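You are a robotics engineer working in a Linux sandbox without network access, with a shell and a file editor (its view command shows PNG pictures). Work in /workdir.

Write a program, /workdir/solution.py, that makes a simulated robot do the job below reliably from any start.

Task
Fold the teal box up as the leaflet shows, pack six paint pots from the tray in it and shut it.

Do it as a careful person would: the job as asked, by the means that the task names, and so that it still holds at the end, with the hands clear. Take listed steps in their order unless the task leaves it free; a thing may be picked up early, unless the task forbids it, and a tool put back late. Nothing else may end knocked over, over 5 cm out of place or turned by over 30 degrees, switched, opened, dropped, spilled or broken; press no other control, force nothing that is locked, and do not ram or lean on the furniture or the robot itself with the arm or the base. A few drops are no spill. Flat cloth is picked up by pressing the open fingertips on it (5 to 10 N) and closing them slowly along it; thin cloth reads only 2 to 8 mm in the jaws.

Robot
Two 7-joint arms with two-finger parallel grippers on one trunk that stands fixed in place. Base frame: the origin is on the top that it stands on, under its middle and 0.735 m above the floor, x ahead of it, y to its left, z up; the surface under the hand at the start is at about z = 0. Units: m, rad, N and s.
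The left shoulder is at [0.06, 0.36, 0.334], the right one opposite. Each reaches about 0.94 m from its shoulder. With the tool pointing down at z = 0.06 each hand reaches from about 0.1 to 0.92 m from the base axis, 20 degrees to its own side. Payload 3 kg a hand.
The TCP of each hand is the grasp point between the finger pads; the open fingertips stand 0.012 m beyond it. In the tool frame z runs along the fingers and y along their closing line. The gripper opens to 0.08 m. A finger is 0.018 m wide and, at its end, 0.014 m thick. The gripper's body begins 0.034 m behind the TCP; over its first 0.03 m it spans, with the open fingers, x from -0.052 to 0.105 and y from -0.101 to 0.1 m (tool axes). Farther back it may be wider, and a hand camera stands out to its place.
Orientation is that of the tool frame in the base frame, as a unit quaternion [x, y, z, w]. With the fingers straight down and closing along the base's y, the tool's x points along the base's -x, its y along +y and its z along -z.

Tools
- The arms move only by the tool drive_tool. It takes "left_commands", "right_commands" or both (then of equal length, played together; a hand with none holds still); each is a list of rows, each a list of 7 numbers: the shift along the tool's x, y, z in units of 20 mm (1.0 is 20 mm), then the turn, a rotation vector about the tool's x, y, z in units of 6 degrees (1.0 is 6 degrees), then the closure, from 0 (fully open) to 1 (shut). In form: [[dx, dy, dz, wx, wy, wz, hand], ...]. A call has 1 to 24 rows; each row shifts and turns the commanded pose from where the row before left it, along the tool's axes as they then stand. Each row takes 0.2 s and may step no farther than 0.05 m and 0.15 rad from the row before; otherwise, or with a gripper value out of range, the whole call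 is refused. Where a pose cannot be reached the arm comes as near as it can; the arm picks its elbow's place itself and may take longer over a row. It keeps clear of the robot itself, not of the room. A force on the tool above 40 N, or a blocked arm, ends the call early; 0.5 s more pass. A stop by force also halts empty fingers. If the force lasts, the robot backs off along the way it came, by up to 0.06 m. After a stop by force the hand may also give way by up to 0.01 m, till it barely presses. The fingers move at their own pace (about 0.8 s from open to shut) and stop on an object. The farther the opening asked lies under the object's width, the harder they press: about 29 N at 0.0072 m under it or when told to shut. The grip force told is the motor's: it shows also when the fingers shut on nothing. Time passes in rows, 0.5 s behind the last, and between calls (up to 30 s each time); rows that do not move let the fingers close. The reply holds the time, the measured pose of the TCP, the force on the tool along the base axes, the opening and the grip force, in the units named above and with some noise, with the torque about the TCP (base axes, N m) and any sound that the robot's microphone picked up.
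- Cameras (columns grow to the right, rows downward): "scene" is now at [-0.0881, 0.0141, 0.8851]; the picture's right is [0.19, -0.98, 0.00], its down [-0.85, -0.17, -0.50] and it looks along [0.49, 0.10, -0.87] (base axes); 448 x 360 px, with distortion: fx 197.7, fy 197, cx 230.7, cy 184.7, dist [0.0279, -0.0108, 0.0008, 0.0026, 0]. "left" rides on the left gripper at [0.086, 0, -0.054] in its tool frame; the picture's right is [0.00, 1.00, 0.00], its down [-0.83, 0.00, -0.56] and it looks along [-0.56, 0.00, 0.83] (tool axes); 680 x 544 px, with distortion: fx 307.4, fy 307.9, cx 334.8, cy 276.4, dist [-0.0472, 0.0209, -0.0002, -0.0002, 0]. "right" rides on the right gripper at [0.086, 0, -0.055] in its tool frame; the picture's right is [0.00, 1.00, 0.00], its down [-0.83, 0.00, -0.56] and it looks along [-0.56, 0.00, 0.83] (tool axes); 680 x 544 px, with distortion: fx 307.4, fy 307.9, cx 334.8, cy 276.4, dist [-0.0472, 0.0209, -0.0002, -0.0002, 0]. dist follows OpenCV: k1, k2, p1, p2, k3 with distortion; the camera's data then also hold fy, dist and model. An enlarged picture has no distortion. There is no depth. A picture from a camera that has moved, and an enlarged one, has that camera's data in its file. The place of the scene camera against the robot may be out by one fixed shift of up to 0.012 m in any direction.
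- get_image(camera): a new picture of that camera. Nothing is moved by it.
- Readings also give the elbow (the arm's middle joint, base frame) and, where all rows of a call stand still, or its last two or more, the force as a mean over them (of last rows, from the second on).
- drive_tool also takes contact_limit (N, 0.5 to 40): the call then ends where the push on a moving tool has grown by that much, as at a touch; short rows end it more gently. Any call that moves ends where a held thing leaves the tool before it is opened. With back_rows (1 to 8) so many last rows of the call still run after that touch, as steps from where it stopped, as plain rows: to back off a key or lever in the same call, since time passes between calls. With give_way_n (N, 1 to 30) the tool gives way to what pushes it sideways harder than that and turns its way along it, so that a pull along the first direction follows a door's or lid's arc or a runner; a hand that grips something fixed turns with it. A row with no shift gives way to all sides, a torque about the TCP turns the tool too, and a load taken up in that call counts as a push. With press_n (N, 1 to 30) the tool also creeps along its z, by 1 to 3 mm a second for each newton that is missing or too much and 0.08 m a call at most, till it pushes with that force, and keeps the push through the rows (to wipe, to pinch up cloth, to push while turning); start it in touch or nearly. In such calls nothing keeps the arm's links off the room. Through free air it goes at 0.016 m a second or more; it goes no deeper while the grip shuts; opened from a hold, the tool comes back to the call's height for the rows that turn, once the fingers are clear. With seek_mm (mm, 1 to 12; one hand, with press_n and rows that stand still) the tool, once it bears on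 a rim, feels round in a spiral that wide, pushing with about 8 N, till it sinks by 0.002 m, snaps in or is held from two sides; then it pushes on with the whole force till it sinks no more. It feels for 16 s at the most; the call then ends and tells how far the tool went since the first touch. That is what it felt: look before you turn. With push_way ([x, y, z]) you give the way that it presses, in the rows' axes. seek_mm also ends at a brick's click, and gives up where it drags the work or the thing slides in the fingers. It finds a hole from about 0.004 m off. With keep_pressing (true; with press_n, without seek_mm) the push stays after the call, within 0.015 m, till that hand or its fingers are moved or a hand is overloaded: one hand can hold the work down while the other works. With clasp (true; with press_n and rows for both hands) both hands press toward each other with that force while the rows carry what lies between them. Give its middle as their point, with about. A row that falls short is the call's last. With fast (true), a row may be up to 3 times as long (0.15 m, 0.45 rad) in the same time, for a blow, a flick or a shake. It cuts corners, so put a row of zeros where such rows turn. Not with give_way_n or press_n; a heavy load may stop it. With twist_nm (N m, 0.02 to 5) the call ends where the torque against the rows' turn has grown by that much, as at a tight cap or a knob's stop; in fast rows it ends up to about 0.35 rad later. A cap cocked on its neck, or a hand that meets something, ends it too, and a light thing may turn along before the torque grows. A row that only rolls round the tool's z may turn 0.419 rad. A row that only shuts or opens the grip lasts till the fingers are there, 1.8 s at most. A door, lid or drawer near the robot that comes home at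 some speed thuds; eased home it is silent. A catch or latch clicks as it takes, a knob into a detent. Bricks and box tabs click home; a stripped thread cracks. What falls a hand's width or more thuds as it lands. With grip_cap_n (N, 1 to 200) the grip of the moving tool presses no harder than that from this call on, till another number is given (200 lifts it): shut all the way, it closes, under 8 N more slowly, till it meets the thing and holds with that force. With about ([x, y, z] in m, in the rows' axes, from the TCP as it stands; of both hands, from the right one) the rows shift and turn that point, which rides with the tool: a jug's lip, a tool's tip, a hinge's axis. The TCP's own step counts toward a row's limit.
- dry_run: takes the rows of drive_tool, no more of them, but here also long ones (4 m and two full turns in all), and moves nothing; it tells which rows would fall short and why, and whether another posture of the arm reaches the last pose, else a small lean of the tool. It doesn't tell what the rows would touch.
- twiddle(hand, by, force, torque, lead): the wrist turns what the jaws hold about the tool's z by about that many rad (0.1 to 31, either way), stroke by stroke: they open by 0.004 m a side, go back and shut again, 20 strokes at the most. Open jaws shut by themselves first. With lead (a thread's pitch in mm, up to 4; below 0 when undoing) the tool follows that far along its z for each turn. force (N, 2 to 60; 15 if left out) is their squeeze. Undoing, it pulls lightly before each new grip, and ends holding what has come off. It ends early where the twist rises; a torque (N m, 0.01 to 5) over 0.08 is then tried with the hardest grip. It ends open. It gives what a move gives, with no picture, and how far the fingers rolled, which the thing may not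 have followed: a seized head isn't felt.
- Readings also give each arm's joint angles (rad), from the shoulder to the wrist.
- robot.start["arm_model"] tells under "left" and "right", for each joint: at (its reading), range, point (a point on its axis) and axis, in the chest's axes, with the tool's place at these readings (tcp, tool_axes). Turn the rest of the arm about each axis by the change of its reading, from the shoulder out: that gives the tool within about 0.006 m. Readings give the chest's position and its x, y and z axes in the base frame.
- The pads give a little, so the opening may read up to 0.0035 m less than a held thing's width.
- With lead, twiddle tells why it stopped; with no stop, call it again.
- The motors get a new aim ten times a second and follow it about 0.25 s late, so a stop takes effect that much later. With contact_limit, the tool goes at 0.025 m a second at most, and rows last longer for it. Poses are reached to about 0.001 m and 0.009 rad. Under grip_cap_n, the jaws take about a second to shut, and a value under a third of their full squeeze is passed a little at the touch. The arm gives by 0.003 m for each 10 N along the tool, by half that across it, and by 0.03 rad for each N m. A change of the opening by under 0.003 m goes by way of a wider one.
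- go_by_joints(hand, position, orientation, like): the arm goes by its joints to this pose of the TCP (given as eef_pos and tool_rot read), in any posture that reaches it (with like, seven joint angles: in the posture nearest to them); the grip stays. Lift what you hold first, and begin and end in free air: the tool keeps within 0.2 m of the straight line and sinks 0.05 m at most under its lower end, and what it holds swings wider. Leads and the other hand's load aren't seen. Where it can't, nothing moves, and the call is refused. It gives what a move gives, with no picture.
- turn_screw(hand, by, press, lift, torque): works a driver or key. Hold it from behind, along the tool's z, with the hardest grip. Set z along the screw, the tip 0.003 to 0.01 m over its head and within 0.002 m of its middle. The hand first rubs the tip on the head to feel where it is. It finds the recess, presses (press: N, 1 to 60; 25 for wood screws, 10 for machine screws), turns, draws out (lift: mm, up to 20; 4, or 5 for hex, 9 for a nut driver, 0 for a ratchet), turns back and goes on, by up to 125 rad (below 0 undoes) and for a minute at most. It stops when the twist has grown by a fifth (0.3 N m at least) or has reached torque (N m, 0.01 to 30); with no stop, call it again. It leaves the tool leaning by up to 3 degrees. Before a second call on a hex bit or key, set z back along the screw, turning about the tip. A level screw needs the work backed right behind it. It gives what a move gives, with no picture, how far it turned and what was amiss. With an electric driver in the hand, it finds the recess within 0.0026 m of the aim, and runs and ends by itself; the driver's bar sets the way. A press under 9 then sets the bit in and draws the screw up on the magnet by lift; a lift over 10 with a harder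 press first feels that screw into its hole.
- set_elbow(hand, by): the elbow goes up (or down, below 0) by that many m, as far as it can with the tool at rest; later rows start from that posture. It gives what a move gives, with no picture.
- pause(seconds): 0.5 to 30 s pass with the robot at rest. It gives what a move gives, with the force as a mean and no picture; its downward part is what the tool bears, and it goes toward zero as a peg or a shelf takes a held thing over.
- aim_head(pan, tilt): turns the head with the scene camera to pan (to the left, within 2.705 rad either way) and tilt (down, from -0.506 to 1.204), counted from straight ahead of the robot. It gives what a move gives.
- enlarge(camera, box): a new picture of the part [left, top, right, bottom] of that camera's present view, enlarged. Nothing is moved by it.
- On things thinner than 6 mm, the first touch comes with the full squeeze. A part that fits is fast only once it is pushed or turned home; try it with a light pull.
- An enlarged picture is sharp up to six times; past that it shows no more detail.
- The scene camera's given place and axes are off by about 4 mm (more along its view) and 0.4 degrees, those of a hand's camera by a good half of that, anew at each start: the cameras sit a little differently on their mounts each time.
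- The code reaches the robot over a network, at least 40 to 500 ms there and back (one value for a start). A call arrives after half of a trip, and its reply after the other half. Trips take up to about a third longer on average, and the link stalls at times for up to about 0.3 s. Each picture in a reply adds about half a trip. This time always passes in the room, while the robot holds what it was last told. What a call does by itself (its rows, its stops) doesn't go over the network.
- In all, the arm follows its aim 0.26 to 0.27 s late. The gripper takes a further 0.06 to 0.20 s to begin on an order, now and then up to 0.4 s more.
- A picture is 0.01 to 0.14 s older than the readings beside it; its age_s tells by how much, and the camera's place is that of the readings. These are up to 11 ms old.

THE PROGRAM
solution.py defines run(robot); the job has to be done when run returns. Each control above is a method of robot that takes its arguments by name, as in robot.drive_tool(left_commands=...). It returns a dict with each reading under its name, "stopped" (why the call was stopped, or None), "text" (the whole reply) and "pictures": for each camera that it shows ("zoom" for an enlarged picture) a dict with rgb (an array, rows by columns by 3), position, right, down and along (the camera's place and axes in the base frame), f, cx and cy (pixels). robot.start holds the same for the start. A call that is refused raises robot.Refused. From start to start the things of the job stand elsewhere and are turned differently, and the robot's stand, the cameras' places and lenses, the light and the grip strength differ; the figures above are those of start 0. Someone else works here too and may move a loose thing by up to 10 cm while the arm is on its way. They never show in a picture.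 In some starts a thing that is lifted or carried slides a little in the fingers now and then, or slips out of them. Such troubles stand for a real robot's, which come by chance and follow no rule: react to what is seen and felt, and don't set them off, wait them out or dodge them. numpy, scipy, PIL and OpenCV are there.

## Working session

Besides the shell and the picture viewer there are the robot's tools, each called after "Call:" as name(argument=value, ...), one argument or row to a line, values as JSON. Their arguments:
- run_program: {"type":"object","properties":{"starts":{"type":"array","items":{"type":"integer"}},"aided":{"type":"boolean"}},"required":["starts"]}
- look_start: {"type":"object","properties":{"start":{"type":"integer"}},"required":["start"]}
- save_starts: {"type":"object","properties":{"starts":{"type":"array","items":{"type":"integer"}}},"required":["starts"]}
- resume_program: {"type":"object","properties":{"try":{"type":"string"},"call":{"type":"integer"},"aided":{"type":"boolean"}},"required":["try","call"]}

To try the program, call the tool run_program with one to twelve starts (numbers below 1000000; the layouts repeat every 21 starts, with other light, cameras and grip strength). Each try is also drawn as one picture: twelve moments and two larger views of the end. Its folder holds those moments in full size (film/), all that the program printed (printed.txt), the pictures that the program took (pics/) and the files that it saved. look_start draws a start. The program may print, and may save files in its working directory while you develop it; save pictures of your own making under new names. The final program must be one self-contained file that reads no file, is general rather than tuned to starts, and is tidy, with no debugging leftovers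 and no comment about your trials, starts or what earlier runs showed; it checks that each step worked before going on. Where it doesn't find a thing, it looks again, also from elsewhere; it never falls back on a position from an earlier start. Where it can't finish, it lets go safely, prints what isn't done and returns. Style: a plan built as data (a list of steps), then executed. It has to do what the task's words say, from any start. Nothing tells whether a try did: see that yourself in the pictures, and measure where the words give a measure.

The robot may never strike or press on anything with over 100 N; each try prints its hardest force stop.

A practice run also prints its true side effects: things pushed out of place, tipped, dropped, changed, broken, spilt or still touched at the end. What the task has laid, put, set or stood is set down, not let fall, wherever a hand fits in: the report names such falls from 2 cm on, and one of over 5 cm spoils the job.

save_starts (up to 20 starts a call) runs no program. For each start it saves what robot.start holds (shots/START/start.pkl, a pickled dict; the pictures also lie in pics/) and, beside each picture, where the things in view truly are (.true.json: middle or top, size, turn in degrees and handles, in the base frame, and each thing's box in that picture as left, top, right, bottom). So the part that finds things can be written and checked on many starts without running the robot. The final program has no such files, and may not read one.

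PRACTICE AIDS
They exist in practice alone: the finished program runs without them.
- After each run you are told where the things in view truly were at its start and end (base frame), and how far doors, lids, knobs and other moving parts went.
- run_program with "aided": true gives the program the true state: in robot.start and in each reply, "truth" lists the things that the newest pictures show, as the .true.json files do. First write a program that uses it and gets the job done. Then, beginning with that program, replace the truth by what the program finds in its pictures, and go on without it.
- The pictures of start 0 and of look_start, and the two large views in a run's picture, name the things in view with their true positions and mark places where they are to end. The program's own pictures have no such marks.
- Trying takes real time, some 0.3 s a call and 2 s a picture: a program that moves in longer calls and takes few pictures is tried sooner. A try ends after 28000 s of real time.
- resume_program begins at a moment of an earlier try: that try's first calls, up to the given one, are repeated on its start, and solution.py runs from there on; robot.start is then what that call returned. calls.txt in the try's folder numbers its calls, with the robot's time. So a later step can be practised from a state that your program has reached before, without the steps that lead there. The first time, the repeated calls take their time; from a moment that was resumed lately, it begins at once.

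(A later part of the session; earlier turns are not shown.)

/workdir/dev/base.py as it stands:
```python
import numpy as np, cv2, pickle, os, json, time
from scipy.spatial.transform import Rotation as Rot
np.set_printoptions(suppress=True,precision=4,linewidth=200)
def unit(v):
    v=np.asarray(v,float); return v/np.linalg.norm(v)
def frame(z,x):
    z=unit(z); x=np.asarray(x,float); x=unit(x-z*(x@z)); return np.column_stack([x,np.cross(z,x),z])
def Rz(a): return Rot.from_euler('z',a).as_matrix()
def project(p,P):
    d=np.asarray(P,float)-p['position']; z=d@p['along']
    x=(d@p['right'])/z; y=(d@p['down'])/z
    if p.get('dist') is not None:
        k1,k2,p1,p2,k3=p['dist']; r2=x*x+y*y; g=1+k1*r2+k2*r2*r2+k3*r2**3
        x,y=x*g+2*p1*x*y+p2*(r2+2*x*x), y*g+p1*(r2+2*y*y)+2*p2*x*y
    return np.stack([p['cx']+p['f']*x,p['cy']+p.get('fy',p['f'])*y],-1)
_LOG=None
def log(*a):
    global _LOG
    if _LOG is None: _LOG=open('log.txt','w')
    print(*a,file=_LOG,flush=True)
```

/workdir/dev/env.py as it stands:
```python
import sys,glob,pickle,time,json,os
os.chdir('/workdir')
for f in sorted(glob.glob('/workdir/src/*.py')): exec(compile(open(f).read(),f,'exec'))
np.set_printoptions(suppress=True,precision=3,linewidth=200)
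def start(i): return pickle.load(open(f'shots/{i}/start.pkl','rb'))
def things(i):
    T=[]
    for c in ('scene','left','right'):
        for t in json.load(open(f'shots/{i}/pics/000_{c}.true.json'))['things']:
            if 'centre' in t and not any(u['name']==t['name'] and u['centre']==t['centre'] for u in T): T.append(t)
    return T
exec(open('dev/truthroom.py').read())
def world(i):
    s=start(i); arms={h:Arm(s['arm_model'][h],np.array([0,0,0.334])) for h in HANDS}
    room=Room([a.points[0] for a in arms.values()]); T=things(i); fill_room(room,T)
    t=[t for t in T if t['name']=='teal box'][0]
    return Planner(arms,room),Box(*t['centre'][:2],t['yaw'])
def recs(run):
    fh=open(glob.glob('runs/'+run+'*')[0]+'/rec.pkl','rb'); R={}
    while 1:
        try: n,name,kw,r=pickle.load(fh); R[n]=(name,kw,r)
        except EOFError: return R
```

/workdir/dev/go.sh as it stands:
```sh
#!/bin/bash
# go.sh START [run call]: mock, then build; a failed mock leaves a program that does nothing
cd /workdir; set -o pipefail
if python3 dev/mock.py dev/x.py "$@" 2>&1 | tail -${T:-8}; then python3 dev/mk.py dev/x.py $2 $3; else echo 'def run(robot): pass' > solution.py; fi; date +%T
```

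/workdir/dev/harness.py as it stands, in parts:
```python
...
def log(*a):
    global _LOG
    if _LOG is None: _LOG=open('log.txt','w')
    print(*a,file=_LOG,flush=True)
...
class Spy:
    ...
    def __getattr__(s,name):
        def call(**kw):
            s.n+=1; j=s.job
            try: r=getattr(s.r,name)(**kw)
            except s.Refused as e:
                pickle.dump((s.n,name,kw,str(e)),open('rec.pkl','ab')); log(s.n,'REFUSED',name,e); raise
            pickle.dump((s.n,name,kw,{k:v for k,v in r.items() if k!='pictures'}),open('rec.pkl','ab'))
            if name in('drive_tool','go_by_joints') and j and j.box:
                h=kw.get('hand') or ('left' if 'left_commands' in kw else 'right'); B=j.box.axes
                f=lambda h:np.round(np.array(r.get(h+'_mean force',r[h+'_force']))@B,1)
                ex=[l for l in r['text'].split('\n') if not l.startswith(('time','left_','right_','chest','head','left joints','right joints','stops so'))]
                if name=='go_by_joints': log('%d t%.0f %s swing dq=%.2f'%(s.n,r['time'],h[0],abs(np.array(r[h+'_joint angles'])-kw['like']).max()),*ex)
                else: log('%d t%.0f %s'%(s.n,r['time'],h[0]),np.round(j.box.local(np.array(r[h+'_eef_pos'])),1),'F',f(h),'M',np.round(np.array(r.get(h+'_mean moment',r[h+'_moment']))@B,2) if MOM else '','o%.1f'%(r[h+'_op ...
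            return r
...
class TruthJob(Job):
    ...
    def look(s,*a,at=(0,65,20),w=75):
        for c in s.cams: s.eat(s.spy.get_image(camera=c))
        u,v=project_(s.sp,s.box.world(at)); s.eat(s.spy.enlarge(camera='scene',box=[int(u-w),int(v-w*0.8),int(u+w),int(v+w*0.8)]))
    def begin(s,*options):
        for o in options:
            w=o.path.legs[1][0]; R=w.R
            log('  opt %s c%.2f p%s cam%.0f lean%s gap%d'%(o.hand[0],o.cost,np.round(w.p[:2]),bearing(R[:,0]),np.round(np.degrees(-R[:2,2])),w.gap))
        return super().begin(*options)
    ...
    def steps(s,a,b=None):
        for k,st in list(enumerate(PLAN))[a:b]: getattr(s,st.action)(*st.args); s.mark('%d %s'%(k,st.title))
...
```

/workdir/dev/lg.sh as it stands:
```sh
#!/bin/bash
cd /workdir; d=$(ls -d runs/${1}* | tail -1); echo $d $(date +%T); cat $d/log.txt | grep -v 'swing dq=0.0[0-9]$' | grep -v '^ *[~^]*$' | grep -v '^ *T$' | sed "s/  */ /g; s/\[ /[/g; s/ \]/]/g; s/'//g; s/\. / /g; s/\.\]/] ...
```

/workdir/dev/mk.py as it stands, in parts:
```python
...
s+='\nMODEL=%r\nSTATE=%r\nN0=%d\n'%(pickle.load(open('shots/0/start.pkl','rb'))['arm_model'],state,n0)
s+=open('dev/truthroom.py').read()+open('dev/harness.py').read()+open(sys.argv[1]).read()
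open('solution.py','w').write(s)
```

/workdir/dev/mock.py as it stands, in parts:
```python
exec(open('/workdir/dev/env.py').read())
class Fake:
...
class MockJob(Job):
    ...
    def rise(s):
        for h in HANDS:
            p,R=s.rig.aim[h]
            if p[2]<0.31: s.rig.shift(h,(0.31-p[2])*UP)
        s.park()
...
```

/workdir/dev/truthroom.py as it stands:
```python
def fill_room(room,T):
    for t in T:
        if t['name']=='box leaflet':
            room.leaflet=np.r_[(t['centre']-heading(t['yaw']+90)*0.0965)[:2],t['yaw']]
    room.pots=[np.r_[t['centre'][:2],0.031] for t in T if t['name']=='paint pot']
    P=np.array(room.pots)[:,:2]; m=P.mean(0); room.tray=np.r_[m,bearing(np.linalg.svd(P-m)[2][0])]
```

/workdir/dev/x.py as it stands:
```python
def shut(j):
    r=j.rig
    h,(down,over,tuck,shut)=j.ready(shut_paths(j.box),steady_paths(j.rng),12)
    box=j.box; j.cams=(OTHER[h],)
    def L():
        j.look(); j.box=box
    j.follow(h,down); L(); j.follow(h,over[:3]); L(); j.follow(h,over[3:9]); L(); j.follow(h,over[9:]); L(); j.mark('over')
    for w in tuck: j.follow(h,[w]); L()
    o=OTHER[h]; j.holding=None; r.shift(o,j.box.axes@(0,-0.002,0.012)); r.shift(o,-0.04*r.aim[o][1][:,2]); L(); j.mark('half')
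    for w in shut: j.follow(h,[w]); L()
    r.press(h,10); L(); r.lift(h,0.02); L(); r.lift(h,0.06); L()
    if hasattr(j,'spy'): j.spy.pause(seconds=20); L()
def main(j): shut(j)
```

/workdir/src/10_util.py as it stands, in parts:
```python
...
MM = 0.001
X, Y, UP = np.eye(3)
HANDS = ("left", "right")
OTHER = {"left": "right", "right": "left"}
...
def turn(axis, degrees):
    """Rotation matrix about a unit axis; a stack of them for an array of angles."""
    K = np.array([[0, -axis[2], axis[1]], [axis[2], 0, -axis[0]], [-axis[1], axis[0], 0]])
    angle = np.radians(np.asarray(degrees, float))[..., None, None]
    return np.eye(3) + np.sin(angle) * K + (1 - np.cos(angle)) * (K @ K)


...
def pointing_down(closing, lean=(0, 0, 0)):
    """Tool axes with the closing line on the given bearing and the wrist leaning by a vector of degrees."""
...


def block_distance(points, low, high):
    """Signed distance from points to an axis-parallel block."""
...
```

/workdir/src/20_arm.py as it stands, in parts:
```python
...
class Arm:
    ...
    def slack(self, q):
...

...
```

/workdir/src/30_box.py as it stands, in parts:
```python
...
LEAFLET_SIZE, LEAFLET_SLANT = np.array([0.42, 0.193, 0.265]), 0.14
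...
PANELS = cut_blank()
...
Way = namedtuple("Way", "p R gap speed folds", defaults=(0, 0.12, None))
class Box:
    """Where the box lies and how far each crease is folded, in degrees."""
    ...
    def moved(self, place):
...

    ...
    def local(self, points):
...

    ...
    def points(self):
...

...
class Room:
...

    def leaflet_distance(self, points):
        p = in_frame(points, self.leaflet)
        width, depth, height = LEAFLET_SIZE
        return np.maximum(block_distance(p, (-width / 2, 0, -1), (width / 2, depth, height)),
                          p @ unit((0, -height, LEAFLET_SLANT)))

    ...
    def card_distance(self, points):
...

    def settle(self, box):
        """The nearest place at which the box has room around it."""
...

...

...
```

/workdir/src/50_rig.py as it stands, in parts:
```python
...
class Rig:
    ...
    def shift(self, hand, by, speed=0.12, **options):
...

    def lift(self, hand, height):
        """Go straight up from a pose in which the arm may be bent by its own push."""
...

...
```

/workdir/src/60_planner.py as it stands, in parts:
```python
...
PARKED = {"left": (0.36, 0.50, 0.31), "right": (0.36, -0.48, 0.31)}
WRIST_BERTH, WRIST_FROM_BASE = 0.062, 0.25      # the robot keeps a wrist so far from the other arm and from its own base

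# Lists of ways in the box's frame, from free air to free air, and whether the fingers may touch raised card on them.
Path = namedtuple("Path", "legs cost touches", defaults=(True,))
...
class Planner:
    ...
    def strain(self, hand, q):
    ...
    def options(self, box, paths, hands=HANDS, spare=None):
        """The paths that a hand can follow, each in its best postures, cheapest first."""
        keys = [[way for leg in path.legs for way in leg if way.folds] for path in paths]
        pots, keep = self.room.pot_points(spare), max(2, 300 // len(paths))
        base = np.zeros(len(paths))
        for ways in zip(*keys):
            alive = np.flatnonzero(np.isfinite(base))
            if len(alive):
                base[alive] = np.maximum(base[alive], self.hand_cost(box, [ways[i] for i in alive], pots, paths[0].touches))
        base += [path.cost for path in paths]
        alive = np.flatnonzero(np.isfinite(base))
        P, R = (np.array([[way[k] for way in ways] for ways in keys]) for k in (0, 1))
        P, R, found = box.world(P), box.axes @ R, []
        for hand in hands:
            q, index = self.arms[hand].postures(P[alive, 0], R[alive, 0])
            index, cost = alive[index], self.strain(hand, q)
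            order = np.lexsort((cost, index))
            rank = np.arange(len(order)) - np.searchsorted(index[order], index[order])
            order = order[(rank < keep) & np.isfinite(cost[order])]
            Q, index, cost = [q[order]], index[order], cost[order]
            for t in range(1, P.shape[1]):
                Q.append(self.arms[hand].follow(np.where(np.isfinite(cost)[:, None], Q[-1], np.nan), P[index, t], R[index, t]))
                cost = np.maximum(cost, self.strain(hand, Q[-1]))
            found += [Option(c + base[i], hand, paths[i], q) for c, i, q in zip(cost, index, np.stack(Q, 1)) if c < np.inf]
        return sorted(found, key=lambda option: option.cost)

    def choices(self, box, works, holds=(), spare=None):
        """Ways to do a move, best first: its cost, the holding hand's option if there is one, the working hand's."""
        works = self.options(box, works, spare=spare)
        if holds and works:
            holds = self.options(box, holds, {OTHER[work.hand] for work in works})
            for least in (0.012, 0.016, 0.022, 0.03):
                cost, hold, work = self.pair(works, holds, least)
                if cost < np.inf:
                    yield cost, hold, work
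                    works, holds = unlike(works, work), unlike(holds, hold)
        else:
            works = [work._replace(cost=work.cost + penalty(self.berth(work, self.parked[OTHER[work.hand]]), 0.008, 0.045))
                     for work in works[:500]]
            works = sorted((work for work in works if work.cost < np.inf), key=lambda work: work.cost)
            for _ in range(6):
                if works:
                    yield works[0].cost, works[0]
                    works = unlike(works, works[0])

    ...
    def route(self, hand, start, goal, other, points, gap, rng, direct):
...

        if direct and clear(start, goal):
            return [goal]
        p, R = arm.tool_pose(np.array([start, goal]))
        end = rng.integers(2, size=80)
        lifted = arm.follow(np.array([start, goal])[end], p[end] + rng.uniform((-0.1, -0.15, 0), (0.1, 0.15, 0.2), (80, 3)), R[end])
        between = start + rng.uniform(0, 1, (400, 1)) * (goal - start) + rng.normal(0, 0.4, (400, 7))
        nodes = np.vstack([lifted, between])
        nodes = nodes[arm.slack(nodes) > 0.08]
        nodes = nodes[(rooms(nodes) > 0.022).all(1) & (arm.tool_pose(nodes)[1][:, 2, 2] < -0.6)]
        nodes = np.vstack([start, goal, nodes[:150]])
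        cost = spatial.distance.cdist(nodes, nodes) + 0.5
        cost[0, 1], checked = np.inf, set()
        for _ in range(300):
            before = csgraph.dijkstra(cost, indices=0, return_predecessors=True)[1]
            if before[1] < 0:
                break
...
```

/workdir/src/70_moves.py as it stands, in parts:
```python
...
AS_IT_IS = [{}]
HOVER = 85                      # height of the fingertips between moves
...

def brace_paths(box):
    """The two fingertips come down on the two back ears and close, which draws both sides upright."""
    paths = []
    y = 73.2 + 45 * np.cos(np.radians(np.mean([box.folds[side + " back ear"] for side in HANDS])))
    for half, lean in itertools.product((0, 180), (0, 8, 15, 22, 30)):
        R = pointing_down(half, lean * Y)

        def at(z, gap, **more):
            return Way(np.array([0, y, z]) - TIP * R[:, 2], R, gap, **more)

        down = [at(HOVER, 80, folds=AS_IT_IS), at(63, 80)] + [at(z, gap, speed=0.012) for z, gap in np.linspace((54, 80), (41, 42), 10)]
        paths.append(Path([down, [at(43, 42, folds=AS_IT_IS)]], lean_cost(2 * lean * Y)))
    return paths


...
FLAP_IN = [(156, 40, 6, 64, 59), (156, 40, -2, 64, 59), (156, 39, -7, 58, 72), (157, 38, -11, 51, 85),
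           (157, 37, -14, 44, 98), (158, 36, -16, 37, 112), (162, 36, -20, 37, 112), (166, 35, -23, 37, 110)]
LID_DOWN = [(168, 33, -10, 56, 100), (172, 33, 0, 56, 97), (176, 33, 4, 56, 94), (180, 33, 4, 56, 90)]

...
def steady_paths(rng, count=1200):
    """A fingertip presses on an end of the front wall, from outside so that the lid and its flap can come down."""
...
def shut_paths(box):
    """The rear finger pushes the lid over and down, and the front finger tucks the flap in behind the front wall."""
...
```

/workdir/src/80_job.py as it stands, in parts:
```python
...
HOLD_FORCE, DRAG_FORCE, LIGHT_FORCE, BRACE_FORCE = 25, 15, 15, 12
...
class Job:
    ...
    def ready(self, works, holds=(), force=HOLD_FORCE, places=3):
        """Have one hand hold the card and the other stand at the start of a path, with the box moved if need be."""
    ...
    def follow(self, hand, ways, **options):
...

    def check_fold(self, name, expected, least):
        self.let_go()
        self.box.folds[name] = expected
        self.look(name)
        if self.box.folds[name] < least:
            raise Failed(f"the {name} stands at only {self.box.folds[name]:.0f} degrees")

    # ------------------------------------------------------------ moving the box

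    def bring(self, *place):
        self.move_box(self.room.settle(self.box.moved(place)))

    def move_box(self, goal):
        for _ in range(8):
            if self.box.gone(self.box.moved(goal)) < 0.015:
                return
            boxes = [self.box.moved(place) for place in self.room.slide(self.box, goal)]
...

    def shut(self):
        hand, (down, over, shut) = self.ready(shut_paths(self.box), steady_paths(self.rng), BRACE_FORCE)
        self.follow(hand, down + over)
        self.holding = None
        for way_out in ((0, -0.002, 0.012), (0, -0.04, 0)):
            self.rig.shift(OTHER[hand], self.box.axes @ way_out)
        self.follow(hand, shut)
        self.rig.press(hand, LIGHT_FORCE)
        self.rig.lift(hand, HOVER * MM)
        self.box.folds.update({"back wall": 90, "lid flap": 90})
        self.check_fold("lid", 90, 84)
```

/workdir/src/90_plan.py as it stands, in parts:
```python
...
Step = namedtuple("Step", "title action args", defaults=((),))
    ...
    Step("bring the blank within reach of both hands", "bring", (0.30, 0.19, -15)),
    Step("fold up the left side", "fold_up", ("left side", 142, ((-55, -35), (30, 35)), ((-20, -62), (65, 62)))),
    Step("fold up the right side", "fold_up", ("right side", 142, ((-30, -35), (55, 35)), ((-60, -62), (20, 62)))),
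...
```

```bash
cd /workdir
python3 - <<'E'
def sub(p,a,b):
    s=open(p).read(); assert s.count(a)==1,(p,a,s.count(a)); open(p,'w').write(s.replace(a,b))
import os; os.chdir('/workdir')
open('dev/ed.py','w').write('''import os; os.chdir('/workdir')
def sub(p,a,b):
    import glob
    p=glob.glob('src/'+p+'*')[0] if p[0].isdigit() else p
    s=open(p).read(); assert s.count(a)==1,(p,a,s.count(a)); open(p,'w').write(s.replace(a,b))
def between(p,a,b,new):
    import glob
    p=glob.glob('src/'+p+'*')[0] if p[0].isdigit() else p
    s=open(p).read(); i=s.index(a); k=s.index(b,i) if b else len(s); open(p,'w').write(s[:i]+new+s[k:])
''')
exec(open('dev/ed.py').read())
sub('dev/harness.py',"log(s.n,'REFUSED',name,e); raise","log(s.n,'REFUSED',name,e); s.n-=1; raise")
sub('dev/harness.py',"w=o.path.legs[1][0]","w=o.path.legs[:2][-1][0]")
sub('dev/mock.py',"w=o.path.legs[1][0]","w=o.path.legs[:2][-1][0]")
sub('70','''(157, 37, -14, 44, 98), (158, 36, -16, 37, 112), (162, 36, -20, 37, 112), (166, 35, -23, 37, 110)]''','''(157, 37, -14, 42, 98), (158, 36, -16, 33, 112), (162, 36, -20, 33, 112), (166, 35, -23, 33, 110)]''')
sub('70','(176, 33, 4, 56, 94), (180, 33, 4, 56, 90)]','(176, 33, 4, 56, 94), (179.5, 33, 4, 56, 90)]')
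sub('70','def brace_paths(box):','''def view_paths(closing):
    """The hand hovers high over the blank, turned to about a given bearing, for its camera's sake."""
    return [Path([[Way(np.array([x, y, 190]), pointing_down(closing + skew), folds=AS_IT_IS)]], np.hypot(x, y - 50) / 100 + abs(skew) / 50)
            for x, y, skew in itertools.product((-50, 0, 50), (-30, 10, 50, 90), (-20, 0, 20))]


def brace_paths(box):''')
sub('60','''WRIST_BERTH, WRIST_FROM_BASE = 0.062, 0.25      # the robot keeps a wrist so far from the other arm and from its own base
''','''WRIST_BERTH, WRIST_FROM_BASE = 0.062, 0.25      # the robot keeps a wrist so far from the other arm and from its own base
FOLDED_ELBOW = 2.83                             # it does not go by its joints to a posture with the elbow bent more
''')
sub('60','''            index, cost = alive[index], self.strain(hand, q)
''','''            index, cost = alive[index], np.where(q[:, 3] < FOLDED_ELBOW, self.strain(hand, q), np.inf)
''')
sub('60','nodes = nodes[arm.slack(nodes) > 0.08]','nodes = nodes[(arm.slack(nodes) > 0.08) & (nodes[:, 3] < FOLDED_ELBOW)]')
sub('60','def choices(self, box, works, holds=(), spare=None):','def choices(self, box, works, holds=(), hands=HANDS, spare=None):')
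sub('60','works = self.options(box, works, spare=spare)','works = self.options(box, works, hands, spare)')
sub('30','''    def leaflet_distance(self, points):
''','''    def leaflet_distance(self, points):
        if self.leaflet is None:
            return block_distance(points, (0.3, -2, -1), (2, 2, LEAFLET_SIZE[2]))
''')
between('80','    def shut(self):',None,'''    def shut(self):
        hand, (down, over, tuck, shut) = self.ready(shut_paths(self.box), steady_paths(self.rng), BRACE_FORCE)
        self.follow(hand, down + over)
        for way in tuck:
            self.follow(hand, [way])
        self.holding = None
        self.rig.shift(OTHER[hand], 0.012 * UP)
        self.rig.shift(OTHER[hand], -0.04 * self.rig.aim[OTHER[hand]][1][:, 2])
        self.follow(hand, shut, rest=1)
        self.rig.lift(hand, HOVER * MM)
        self.box.folds.update({"back wall": 90, "lid flap": 90})
        self.check_fold("lid", 90, 84)
''')
sub('80','''    # ------------------------------------------------------------ moving the box
''','''    def calibrate(self):
        """Views of the blank from several sides show how each camera really sits on its mount."""
        for hand, closing in itertools.product(HANDS, (0, 90, 180, 270)):
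            for _, option in self.planner.choices(self.box, view_paths(closing), hands=[hand]):
                if self.begin(option):
                    self.look()
                    break

    # ------------------------------------------------------------ moving the box
''')
sub('90','''    Step("fold up the left side"''','''    Step("measure the blank from several sides", "calibrate"),
    Step("fold up the left side"''')
E
cat > dev/all.py <<'E'
def main(j): j.quiet=True; j.steps(0)
E
mkdir -p mocks; (export OMP_NUM_THREADS=1 OPENBLAS_NUM_THREADS=1; seq 0 19 | nohup xargs -P2 -I{} sh -c 'python3 dev/mock.py dev/all.py {} > mocks/{}.txt 2>&1' >/dev/null 2>&1 &) 
sed -i 's/r.press(h,10); L(); //' dev/x.py; T=12 dev/go.sh 11 062 539
```

```text
 r c1.41 p[-77. -83.] cam-142 lean[-40.  -4.] gap0  l c0.59 p[ 40. 238.] cam-0 lean[-0. 44.] gap80 
== over t=35 calls 16 cpu 7 [ 0.371  0.121 -2.   ]
== half t=47 calls 26 cpu 7 [ 0.371  0.121 -2.   ]
22:03:51
```

Call:
resume_program(
  try="062_start11",
  call=539,
  aided=true,
)

```text
start 11: the program ran to its end; ended at 1006 s after 73 calls; force stops 0; side effects: none; picture: runs/064_start11/film.png
truly, at the start (base frame, m): teal box middle [0.196, 0.149, 0.002], turned -61.0 degrees; paint pot middle [0.165, -0.119, 0.018], turned -57.0 degrees; teal box inside top [0.197, 0.15, 0.003], turned -61.0 degrees; paint pot middle [0.257, -0.151, 0.018], turned -55.0 degrees; paint pot middle [0.101, -0.149, 0.018], turned -85.0 degrees; paint pot middle [0.13, -0.21, 0.018], turned -71.0 degrees; paint pot middle [0.193, -0.181, 0.018], turned -83.0 degrees; paint pot middle [0.228, -0.09, 0.018], turned -69.0 degrees; folded blue t-shirt middle [0.326, -0.467, 0.031], turned -89.0 degrees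; folded green t-shirt middle [0.328, -0.463, 0.01], turned -91.0 degrees; box leaflet middle [0.641, 0.166, 0.133], turned -101.0 degrees; teal box right lid wing middle [0.421, 0.161, 0.002], turned to 0.0 degrees (shut 90.0, open 0.0); teal box right back ear middle [0.338, 0.103, 0.002], turned to 0.0 degrees (shut 90.0, open 0.0)
truly, at the end (base frame, m): teal box middle [0.37, 0.126, 0.002], turned -1.0 degrees; paint pot middle [0.344, 0.165, 0.017], turned -68.0 degrees; teal box inside top [0.37, 0.128, 0.003], turned -1.0 degrees; paint pot middle [0.317, 0.128, 0.017], turned -44.0 degrees; paint pot middle [0.363, 0.125, 0.017], turned -71.0 degrees; paint pot middle [0.34, 0.089, 0.017], turned -75.0 degrees; paint pot middle [0.41, 0.143, 0.017], turned -124.0 degrees; paint pot middle [0.399, 0.1, 0.017], turned -35.0 degrees; teal box left front ear middle [0.314, 0.054, 0.027], turned to 89.6 degrees (shut 90.0, open 0.0); teal box wall top middle [0.369, 0.053, 0.053], turned to 86.4 degrees (shut 90.0, open 0.0); teal box left lid wing middle [0.29, 0.132, 0.034], turned to 87.8 degrees (shut 90.0, open 0.0); teal box left side middle [0.286, 0.129, 0.027], turned to 89.2 degrees (shut 90.0, open 0.0); teal box lid flap middle [0.369, 0.061, 0.032], turned to 87.5 degrees (shut 90.0, open 0.0); teal box lid middle [0.371, 0.134, 0.053], turned to 92.1 degrees (shut 90.0, open 0.0); teal box inner wall middle [0.369, 0.057, 0.028], turned to 92.7 degrees (shut 90.0, open 0.0); teal box front wall middle [0.369, 0.05, 0.027], turned to 89.4 degrees (shut 90.0, open 0.0)
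truly, parts that move: teal box right lid wing turns from 90 (shut) to 0 (open) degrees: 0 at the start, 0 to 90.4 on the way, 89.1 at the end; teal box right back ear turns from 90 (shut) to 0 (open) degrees: 0 at the start, 0 to 172 on the way, 92.8 at the end; teal box left lid wing turns from 90 (shut) to 0 (open) degrees: 86.5 at the start, 86.4 to 87.8 on the way, 87.8 at the end; teal box lid turns from 90 (shut) to 0 (open) degrees: 0.1 at the start, -0.6 to 92.1 on the way, 92.1 at the end; teal box back wall turns from 90 (shut) to 0 (open) degrees: -0.1 at the start, -0.2 to 19.5 on the way, 19.5 at the end; teal box left back ear turns from 90 (shut) to 0 (open) degrees: 74.7 at the start, 74.7 to 172 on the way, 92.8 at the end; teal box lid flap turns from 90 (shut) to 0 (open) degrees: 0.3 at the start, -0.1 to 115.7 on the way, 87.5 at the end; teal box right side turns from 90 (shut) to 0 (open) degrees: 89.8 at the start, 88.9 to 89.8 on the way, 89.2 at the end
```

```bash
cd /workdir && dev/lg.sh; for i in $(seq 0 19); do echo $i $(grep -c BETTER mocks/$i.txt) $(grep == mocks/$i.txt | tail -1) $(tail -1 mocks/$i.txt | grep -v ==); done
```

```text
runs/064_start11 22:12:20
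 opt r c1.41 p[-77 -83] cam-142 lean[-40 -4] gap0
 opt l c0.59 p[40 238] cam-0 lean[-0 44] gap80
546 t942 l [39.9 278.4 179] F [-0.1 0.1 0.4] M o79.2 h0
 T @[0.371 0.121 -2] FLAP=59 LFE=90 WT=86 FW=89 IW=93 LS=89 RLW=90
550 t944 r [-76.8 -82.9 74.9] F [-0.6 -0.1 0] M o0.0 h-0
551 t946 r [-76.7 -82.1 70.3] F [0.3 -1.1 6.5] M o0.0 h-0
552 t948 l [39.9 247.3 96.2] F [-0.7 -0 0.2] M o79.2 h12
555 t951 l [39.4 194.9 157.9] F [0.5 -0.8 -0.1] M o79.2 h12
 T @[0.372 0.121 -2] LID=3
558 t956 l [39.4 7.2 182.6] F [-0.8 0.3 -0.1] M o79.3 h12
 T @[0.372 0.121 -3] LID=18
561 t958 l [40.2 -62.9 116.3] F [-0.3 -0.7 0.4] M o79.2 h12
 T @[0.372 0.121 -3] LLW=87 LID=65
== over call 563 real 348 cpu 5
564 t960 l [39.9 -46.7 112.4] F [-0.9 -0.1 0.2] M o63.7 h12
567 t962 l [40.3 -48.6 107.7] F [0.4 -0.7 0] M o63.7 h12
 T @[0.372 0.121 -3] FLAP=62
570 t964 l [39.7 -48.2 106.1] F [0.3 -0.5 0.4] M o57.4 h13
 T @[0.372 0.121 -3] FLAP=72 LID=66
573 t966 l [40 -46.2 103] F [0.6 -0.9 0.6] M o50.9 h12
 T @[0.372 0.121 -3] FLAP=77 LID=72
576 t968 l [40 -43.4 103.5] F [-0.9 -2 1.6] M o41.6 h12
 T @[0.372 0.121 -3] FLAP=92
579 t969 l [39.7 -41.9 102.5] F [-0.6 -2.3 1.3] M o33.3 h12
 T @[0.371 0.122 -2] FLAP=106
582 t971 l [39.7 -44.7 93.5] F [1.2 -2.2 2.1] M o33.3 h12
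 T @[0.371 0.123 -2] LID=77
585 t973 l [40.1 -47.9 85.2] F [0.8 -2.7 1.8] M o33.3 h12
 T @[0.371 0.123 -2] FLAP=102 LID=80
588 t974 r [-77.4 -84 77.9] F [-0.6 0.8 -1] M o0.0 h2
589 t975 r [-105.4 -87.2 105.9] F [1 1.1 -0.7] M o0.0 h0
 T @[0.371 0.127 -1] FLAP=93 RS=89
== half call 591 real 395 cpu 5
592 t977 l [39.9 -60.1 85.2] F [-0.7 0.6 1] M o55.9 h1
 T @[0.371 0.126 -1] LID=82
595 t979 l [39.7 -59.9 82.8] F [-0.3 -0.1 1.3] M o55.9 h1
 T @[0.371 0.126 -1] LID=85
598 t980 l [39.5 -59.9 76.1] F [0 -0.2 0.7] M o55.9 h1
 T @[0.371 0.126 -1] FLAP=90 LID=89
601 t982 l [38.9 -60.5 69.9] F [1.8 -0.7 1.7] M o55.9 h0
 T @[0.37 0.126 -1] FLAP=88 LID=92
604 t983 l [39.2 -60.5 89.8] F [0.5 0.9 -0.3] M o55.9 h0
607 t985 l [39.7 -60.4 149] F [1.1 0.5 -0.6] M o55.9 h-0
0 1 == 3 fold up the left side t=139 calls 55 cpu 14 [ 0.297 0.19 -13.97 ] Failed: out of the arms' reach
1 4 == 27 shut the lid t=856 calls 397 cpu 100 [ 0.311 0.133 -3.317]
2 1 == 3 fold up the left side t=112 calls 46 cpu 8 [ 0.3 0.19 -15. ] Failed: out of the arms' reach
3 1 == 3 fold up the left side t=160 calls 60 cpu 13 [ 0.3 0.19 -15. ] Failed: out of the arms' reach
4 0 == 11 raise the front wall t=381 calls 166 cpu 32 [ 0.355 0.2 -2. ] AssertionError: ('left', array([-0.574, 0.179, 0.437, 2.523, -2.585, -0.599, 0.91 ]))
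5 2 carry== 4 fold up the right side t=249 calls 104 cpu 28 [ 0.253 0.185 -4.32 ] AssertionError: ('left', array([-1.391, 0.009, 1.168, 2.71 , 2.893, -0.303, 0.416]))
6 1 == 11 raise the front wall t=407 calls 170 cpu 41 [ 0.313 0.214 -11.617] AssertionError: ('left', array([-0.58 , 0.157, 0.409, 2.566, -2.634, -0.639, 0.756]))
7 1 == 11 raise the front wall t=399 calls 172 cpu 48 [ 0.355 0.2 -2. ] AssertionError: ('left', array([-0.576, 0.179, 0.438, 2.523, -2.586, -0.599, 0.91 ]))
8 0 == 3 fold up the left side t=190 calls 74 cpu 15 [ 0.3 0.19 -15. ] AssertionError: ('left', array([-1.618, 0.064, 1.895, 2.675, -2.946, -0.164, 2.034]))
9 0 == 11 raise the front wall t=382 calls 164 cpu 31 [ 0.355 0.2 -2. ] AssertionError: ('left', array([-0.575, 0.179, 0.437, 2.523, -2.586, -0.599, 0.91 ]))
10 1 == 3 fold up the left side t=155 calls 59 cpu 10 [ 0.286 0.19 -12.714] Failed: out of the arms' reach
11 0 == 11 raise the front wall t=362 calls 157 cpu 29 [ 0.355 0.2 -2. ] AssertionError: ('left', array([-0.574, 0.179, 0.436, 2.523, -2.585, -0.599, 0.91 ]))
12 2 carry== 7 bring the back ears and the front within reach t=303 calls 128 cpu 41 [ 0.348 0.203 -4.331] AssertionError: ('left', array([-1.544, 0.014, 1.215, 2.807, -0.065, 0.154, -3.838]))
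13 0 == 0 find the box, the pots and the leaflet t=5 calls 3 cpu 0 [ 0.054 0.179 -91. ] IndexError: list index out of range
14 0 == 11 raise the front wall t=371 calls 160 cpu 29 [ 0.355 0.2 -2. ] AssertionError: ('left', array([-0.576, 0.179, 0.437, 2.523, -2.586, -0.599, 0.91 ]))
15 0 == 11 raise the front wall t=378 calls 162 cpu 31 [ 0.355 0.2 -2. ] AssertionError: ('left', array([-0.574, 0.18 , 0.436, 2.523, -2.586, -0.599, 0.91 ]))
16 2 carry== 4 fold up the right side t=237 calls 100 cpu 28 [ 0.354 0.282 25.069] AssertionError: ('left', array([-0.466, -0.286, -0.111, 3.155, -0.278, 0.126, -0.903]))
17 2 == 21 pack pot 1 t=719 calls 312 cpu 76 [0.378 0.218 6.604] Failed: no pot is within reach
18 2 carry== 13 bring the lid within reach t=493 calls 213 cpu 58 [ 0.224 0.099 -40.828] AssertionError: ('left', array([ 0.1 , -0.209, -0.048, 3.072, 0.141, 0.092, -4.175]))
19 0 carry== 7 bring the back ears and the front within reach t=300 calls 123 cpu 27 [ 0.355 0.2 -2. ] AssertionError: ('left', array([-1.4 , -0.012, 1.089, 2.819, 0.021, 0.152, -3.862]))
```

```bash
cd /workdir; for i in 0 4 5 8 12 13 16 17 18 19; do echo "#### $i"; grep -v '^ *[~^]*$' mocks/$i.txt | grep -A40 'Traceback' | grep 'File "/workdir/src' | sed 's/.*src.//' | tr '\n' ' '; echo; grep BETTER mocks/$i.txt; done; python3 - <<'E'
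exec(open('dev/env.py').read())
for i in range(20):
    P,b=world(i); print(i,b.place,'leaf',P.room.leaflet,'tray',P.room.tray, P.arms['left'].points[0])
print(P.arms['left'].low,P.arms['left'].high)
E
```

```text
#### 0
80_job.py", line 185, in fold_up 80_job.py", line 176, in pry 80_job.py", line 85, in ready 80_job.py", line 134, in move_box 80_job.py", line 149, in carry 80_job.py", line 94, in ready 
   BETTER [  0.239   0.287 -13.411]
#### 4
80_job.py", line 221, in roll_in 80_job.py", line 110, in check_fold 80_job.py", line 69, in let_go 50_rig.py", line 65, in lift 
#### 5
80_job.py", line 196, in turn_ear 80_job.py", line 110, in check_fold 80_job.py", line 69, in let_go 50_rig.py", line 65, in lift 
   BETTER [ 0.275  0.311 17.87 ]
   carry   BETTER [ 0.253  0.185 -4.32 ]
#### 8
80_job.py", line 185, in fold_up 80_job.py", line 181, in pry 80_job.py", line 110, in check_fold 80_job.py", line 69, in let_go 50_rig.py", line 65, in lift 
#### 12
80_job.py", line 196, in turn_ear 80_job.py", line 110, in check_fold 80_job.py", line 69, in let_go 50_rig.py", line 65, in lift 
   BETTER [  0.292   0.272 -45.212]
   BETTER [  0.322   0.208 -30.949]
#### 13
80_job.py", line 127, in bring 80_job.py", line 134, in move_box 80_job.py", line 141, in drag 80_job.py", line 87, in ready 
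#### 16
80_job.py", line 196, in turn_ear 80_job.py", line 110, in check_fold 80_job.py", line 69, in let_go 50_rig.py", line 65, in lift 
   BETTER [ 0.349  0.231 -0.214]
   BETTER [ 0.354  0.282 25.069]
#### 17
80_job.py", line 253, in pack 80_job.py", line 267, in pack_one 80_job.py", line 264, in reach_pot 
   BETTER [ 0.332  0.163 20.321]
   BETTER [0.378 0.218 6.604]
#### 18
80_job.py", line 185, in fold_up 80_job.py", line 181, in pry 80_job.py", line 110, in check_fold 80_job.py", line 69, in let_go 50_rig.py", line 65, in lift 
   BETTER [ 0.316  0.148 -8.346]
   BETTER [ 0.333  0.153 -9.176]
#### 19
80_job.py", line 196, in turn_ear 80_job.py", line 110, in check_fold 80_job.py", line 69, in let_go 50_rig.py", line 65, in lift 
0 [  0.14    0.191 -61.   ] leaf [  0.503   0.203 -91.   ] tray [  0.208  -0.155 125.986] [0.06  0.36  0.334]
1 [  0.136   0.187 -62.   ] leaf [   0.447    0.071 -108.   ] tray [  0.174  -0.115 -85.179] [0.06  0.36  0.334]
2 [  0.275   0.22  -21.   ] leaf [   0.462    0.084 -107.   ] tray [  0.208  -0.151 -10.303] [0.06  0.36  0.334]
3 [  0.079   0.175 -81.   ] leaf [  0.492   0.08  -90.   ] tray [  0.198  -0.162 119.004] [0.06  0.36  0.334]
4 [  0.152   0.168 -92.   ] leaf [  0.524   0.124 -97.   ] tray [  0.173  -0.128 -12.505] [0.06  0.36  0.334]
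5 [  0.141   0.18  -93.   ] leaf [  0.471   0.169 -77.   ] tray [  0.18   -0.112 -11.62 ] [0.06  0.36  0.334]
6 [   0.17     0.205 -100.   ] leaf [  0.507   0.104 -89.   ] tray [ 0.128 -0.165 18.537] [0.06  0.36  0.334]
7 [  0.135   0.17  -85.   ] leaf [  0.498   0.035 -92.   ] tray [ 0.197 -0.15  30.6  ] [0.06  0.36  0.334]
8 [   0.187    0.181 -119.   ] leaf [  0.538   0.189 -99.   ] tray [   0.21    -0.132 -167.696] [0.06  0.36  0.334]
9 [  0.116   0.189 -60.   ] leaf [  0.546   0.203 -98.   ] tray [  0.196  -0.15  174.582] [0.06  0.36  0.334]
10 [  0.054   0.172 -58.   ] leaf [  0.466   0.095 -92.   ] tray [  0.183  -0.14  -84.702] [0.06  0.36  0.334]
11 [  0.196   0.149 -61.   ] leaf [   0.546    0.184 -101.   ] tray [ 0.179 -0.15  24.847] [0.06  0.36  0.334]
12 [  0.13    0.184 -83.   ] leaf [   0.502    0.169 -110.   ] tray [  0.147  -0.129 -94.323] [0.06  0.36  0.334]
13 [  0.054   0.179 -91.   ] leaf [  0.444   0.069 -97.   ] tray [   0.19   -0.12 -165.01] [0.06  0.36  0.334]
14 [  0.185   0.128 -68.   ] leaf [  0.532   0.034 -98.   ] tray [  0.141  -0.174 -85.283] [0.06  0.36  0.334]
15 [  0.185   0.111 -89.   ] leaf [  0.544   0.085 -87.   ] tray [  0.138  -0.159 175.002] [0.06  0.36  0.334]
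16 [  0.118   0.202 -80.   ] leaf [   0.529    0.164 -101.   ] tray [  0.195  -0.054 -62.774] [0.06  0.36  0.334]
17 [  0.163   0.136 -83.   ] leaf [  0.513   0.158 -83.   ] tray [  0.184  -0.161 -51.24 ] [0.06  0.36  0.334]
18 [   0.185    0.139 -111.   ] leaf [  0.522   0.117 -85.   ] tray [ 0.192 -0.15  72.421] [0.06  0.36  0.334]
19 [   0.174    0.186 -105.   ] leaf [  0.553   0.123 -97.   ] tray [  0.207  -0.137 -48.555] [0.06  0.36  0.334]
[-2.862 -1.728 -2.862  0.105 -2.862 -0.576 -3.648] [2.862 1.728 2.862 3.037 2.862 3.124 2.077]
```

```bash
cd /workdir && cat mocks/19.txt | grep -v '^ *[~^]*$' | tail -22; cat > dev/t17.py <<'E'
def main(j):
    j.rise(); j.box=Box(0.355,0.2,-2,{'left side':76,'right side':76,'left front ear':76,'right front ear':76})
    d=j.fake.drive_tool
    def dd(**kw):
        try: return d(**kw)
        finally: print(j.fake.q['left'],j.fake.aim['left'][0])
    j.fake.drive_tool=dd
    j.steps(8,9)
E
python3 dev/mock.py dev/t17.py 19 2>&1 | head -20
```

```text
== 3 fold up the left side t=166 calls 64 cpu 14 [  0.3    0.19 -15.  ]
== 4 fold up the right side t=225 calls 89 cpu 22 [  0.3    0.19 -15.  ]
== 5 turn in the left front ear t=254 calls 102 cpu 24 [  0.3    0.19 -15.  ]
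== 6 turn in the right front ear t=284 calls 115 cpu 26 [  0.3    0.19 -15.  ]
   carry== 7 bring the back ears and the front within reach t=300 calls 123 cpu 27 [ 0.355  0.2   -2.   ]
Traceback (most recent call last):
  File "/workdir/dev/mock.py", line 58, in <module>
    main(j)
  File "<string>", line 1, in main
  File "/workdir/dev/mock.py", line 36, in steps
    for k,st in list(enumerate(PLAN))[a:b]: getattr(s,st.action)(*st.args); s.mark('%d %s'%(k,st.title))
  File "/workdir/src/80_job.py", line 196, in turn_ear
    self.check_fold(name, spring_back(EAR_TURN), 55)
  File "/workdir/src/80_job.py", line 110, in check_fold
    self.let_go()
  File "/workdir/src/80_job.py", line 69, in let_go
    self.rig.lift(hand, HOVER * MM)
  File "/workdir/src/50_rig.py", line 65, in lift
    self.take(self.robot.drive_tool(**{hand + "_commands": rows}))
  File "/workdir/dev/mock.py", line 20, in drive_tool
    s.q[h]=s.arms[h].follow(s.q[h][None],p[None],R[None])[0]; assert s.arms[h].slack(s.q[h])>-0.02,(h,s.q[h])
AssertionError: ('left', array([-1.4  , -0.012,  1.089,  2.819,  0.021,  0.152, -3.862]))
[-0.438  0.037  0.047  2.723 -1.162  0.266 -2.839] [0.448 0.489 0.119]
 l c0.38 p[ 83. 293.] cam-22 lean[ -8. -19.] gap80  r c0.17 p[-79. 116.] cam84 lean[ -1. -12.] gap0 
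[-0.411  0.337 -0.     2.555 -1.693  0.238 -2.311] [0.448 0.489 0.037]
[-0.411  0.337 -0.     2.555 -1.693  0.238 -2.311] [0.448 0.489 0.037]
[-0.411  0.337 -0.     2.555 -1.693  0.238 -2.311] [0.448 0.489 0.037]
[-0.411  0.337 -0.     2.555 -1.693  0.238 -2.311] [0.448 0.489 0.037]
[-0.411  0.337 -0.     2.555 -1.693  0.238 -2.311] [0.448 0.489 0.037]
[-0.411  0.337 -0.     2.555 -1.693  0.238 -2.311] [0.448 0.489 0.037]
[-0.411  0.337 -0.     2.555 -1.693  0.238 -2.311] [0.448 0.489 0.037]
[-0.411  0.337 -0.     2.555 -1.693  0.238 -2.311] [0.448 0.489 0.037]
[-0.423 -0.03   0.047  2.751 -1.03   0.286 -2.96 ] [0.448 0.489 0.137]
== 8 turn in the left back ear t=35 calls 17 cpu 2 [ 0.355  0.2   -2.   ]
```

```bash
cd /workdir && cat > dev/t18.py <<'E'
exec(open('dev/env.py').read())
ims=[]
for i in range(20):
    P,b=world(i); room=P.room
    gx,gy=np.meshgrid(np.arange(-0.4,0.9,0.002),np.arange(-0.5,0.8,0.002),indexing='ij')
    D=room.card_distance(np.stack([gx,gy,0*gx+0.003],-1))
    xs,ys,ws=np.arange(0.02,0.46,0.006),np.arange(-0.05,0.38,0.006),np.arange(-150,45,1.5)
    pts=b.local(b.points())*MM
    m=np.zeros((600,600),np.uint8)
    for p in PANELS.values(): cv2.fillPoly(m,[(p.outline[:,:2]+(300,200)).astype(np.int32)],1)
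    m=cv2.morphologyEx(m,cv2.MORPH_CLOSE,np.ones((15,15),np.uint8))
    c=cv2.findContours(m,cv2.RETR_EXTERNAL,cv2.CHAIN_APPROX_NONE)[0][0][:,0]; hull=cv2.convexHull(c)[:,0]; c=np.vstack([c[::15],hull])
    pts=np.c_[(c-(300,200))*MM,np.zeros(len(c))]
    C=np.zeros((len(xs),len(ys),len(ws)))
    for k,w in enumerate(ws):
        q=pts@turn(UP,w).T
        C[:,:,k]=D[np.round((xs[:,None,None]+q[:,0]+0.4)/0.002).astype(int),np.round((ys[None,:,None]+q[:,1]+0.5)/0.002).astype(int)].min(2)
    idx=lambda p:tuple(np.argmin(abs(a-v)) for a,v in zip((xs,ys,ws),p))
    s=idx(b.place); g=idx(room.settle(b.moved((0.3,0.19,-15))))
    for t in np.arange(0.03,-0.05,-0.002):
        free=C>t; free[tuple(slice(max(a-2,0),a+3) for a in s)]=True
        L=ndimage.label(free,np.ones((3,3,3)))[0]
        if L[s]==L[g]: break
    print(i,'start %.3f goal %.3f neck %.3f'%(C[s],C[g],t))
    im=np.dstack([(D>0)*255]*3).astype(np.uint8)
    for bb,col in((b,(150,150,0)),(b.moved(room.settle(b.moved((0.3,0.19,-15)))),(0,0,255))):
        for p in PANELS.values(): cv2.polylines(im,[((bb.world(p.outline)[:,:2]+(0.4,0.5))/0.002)[:,::-1].astype(np.int32)],True,col,2)
    im=cv2.resize(im[100:560,80:560][::-1,::-1],(300,288),interpolation=cv2.INTER_AREA); cv2.putText(im,str(i),(5,25),0,0.8,(0,160,0),2); ims.append(im)
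cv2.imwrite('my/a.png',np.vstack([np.hstack(ims[k:k+5]) for k in range(0,20,5)]))
E
python3 dev/t18.py
```

```text
0 start -0.019 goal 0.034 neck -0.006
1 start -0.022 goal 0.028 neck -0.010
2 start 0.041 goal 0.047 neck 0.030
3 start -0.037 goal 0.034 neck -0.028
4 start -0.016 goal 0.072 neck -0.002
5 start -0.028 goal 0.025 neck -0.012
6 start -0.065 goal 0.044 neck -0.036
7 start -0.028 goal 0.042 neck -0.010
8 start -0.051 goal 0.036 neck -0.022
9 start -0.031 goal 0.072 neck -0.016
10 start -0.046 goal 0.035 neck -0.034
11 start 0.007 goal 0.050 neck 0.030
12 start -0.037 goal 0.043 neck -0.010
13 start -0.049 goal 0.031 neck -0.030
14 start -0.016 goal 0.072 neck 0.012
15 start -0.022 goal 0.072 neck 0.010
16 start -0.048 goal 0.023 neck -0.024
17 start -0.016 goal 0.035 neck -0.000
18 start -0.001 goal 0.039 neck 0.004
19 start -0.041 goal 0.035 neck -0.012
```

View /workdir/my/a.png

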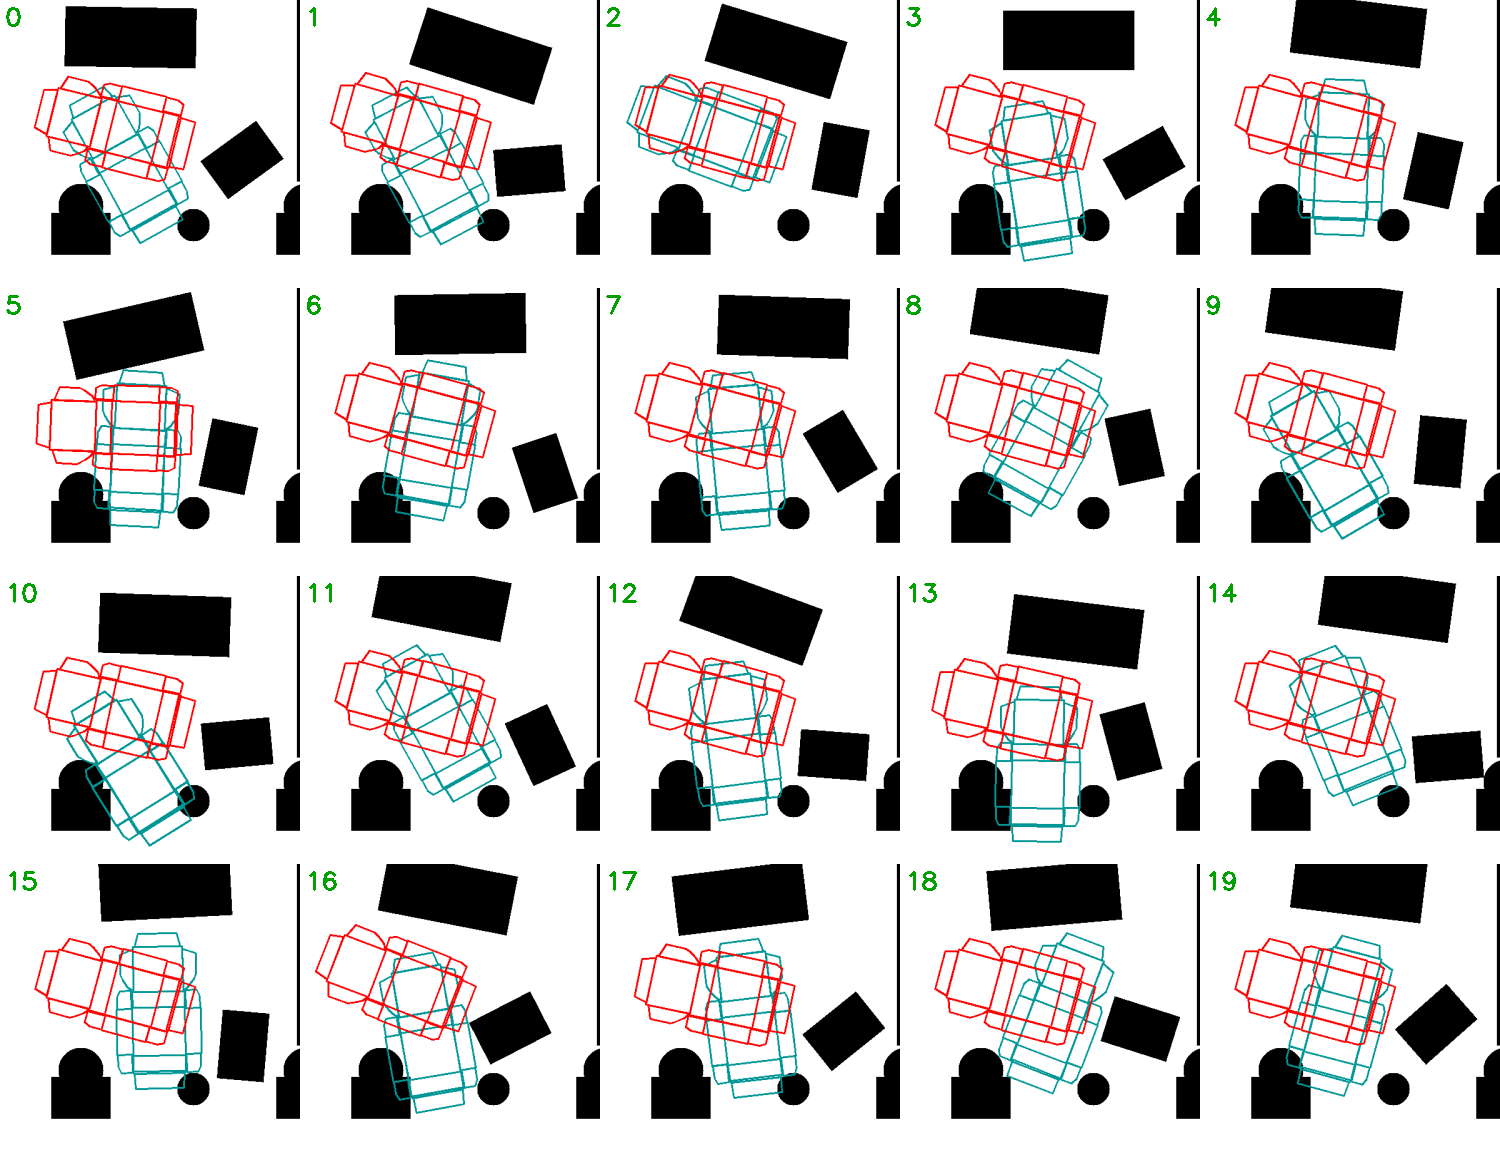

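```bash
cd /workdir && cat dev/vt.py | head -50; python3 - <<'E'
import cv2,numpy as np
ims=[cv2.resize(cv2.imread(f'/workdir/shots/{i}/pics/000_scene.png')[100:280,110:310],None,fx=2.5,fy=2.5,interpolation=cv2.INTER_CUBIC) for i in (6,10,13,16,8,3)]
cv2.imwrite('/workdir/my/a.png',np.vstack([np.hstack(ims[:3]),np.hstack(ims[3:])]))
E
```

```text
import sys; sys.path.insert(0,'/workdir/dev')
from base import *
def load(f):
    f=f.replace('.png','')
    p=json.load(open(f+'.json'))
    p={k:(np.array(v) if isinstance(v,list) else v) for k,v in p.items()}
    p['rgb']=cv2.imread(f+'.png')[:,:,::-1].copy(); return p
def rectify(p,c,B,xr,yr,res,z=0.003):
    xs=np.arange(xr[0],xr[1],res); ys=np.arange(yr[1],yr[0],-res)
    X,Y=np.meshgrid(xs,ys); P=np.stack([X,Y,np.full_like(X,z)],-1)@B.T+c
    uv=project(p,P).astype(np.float32)
    return cv2.remap(p['rgb'],uv[...,0],uv[...,1],cv2.INTER_CUBIC)
def save(f,rgb,g=1): cv2.imwrite('/workdir/my/'+f,np.clip(rgb[:,:,::-1].astype(float)*g,0,255).astype(np.uint8))
```

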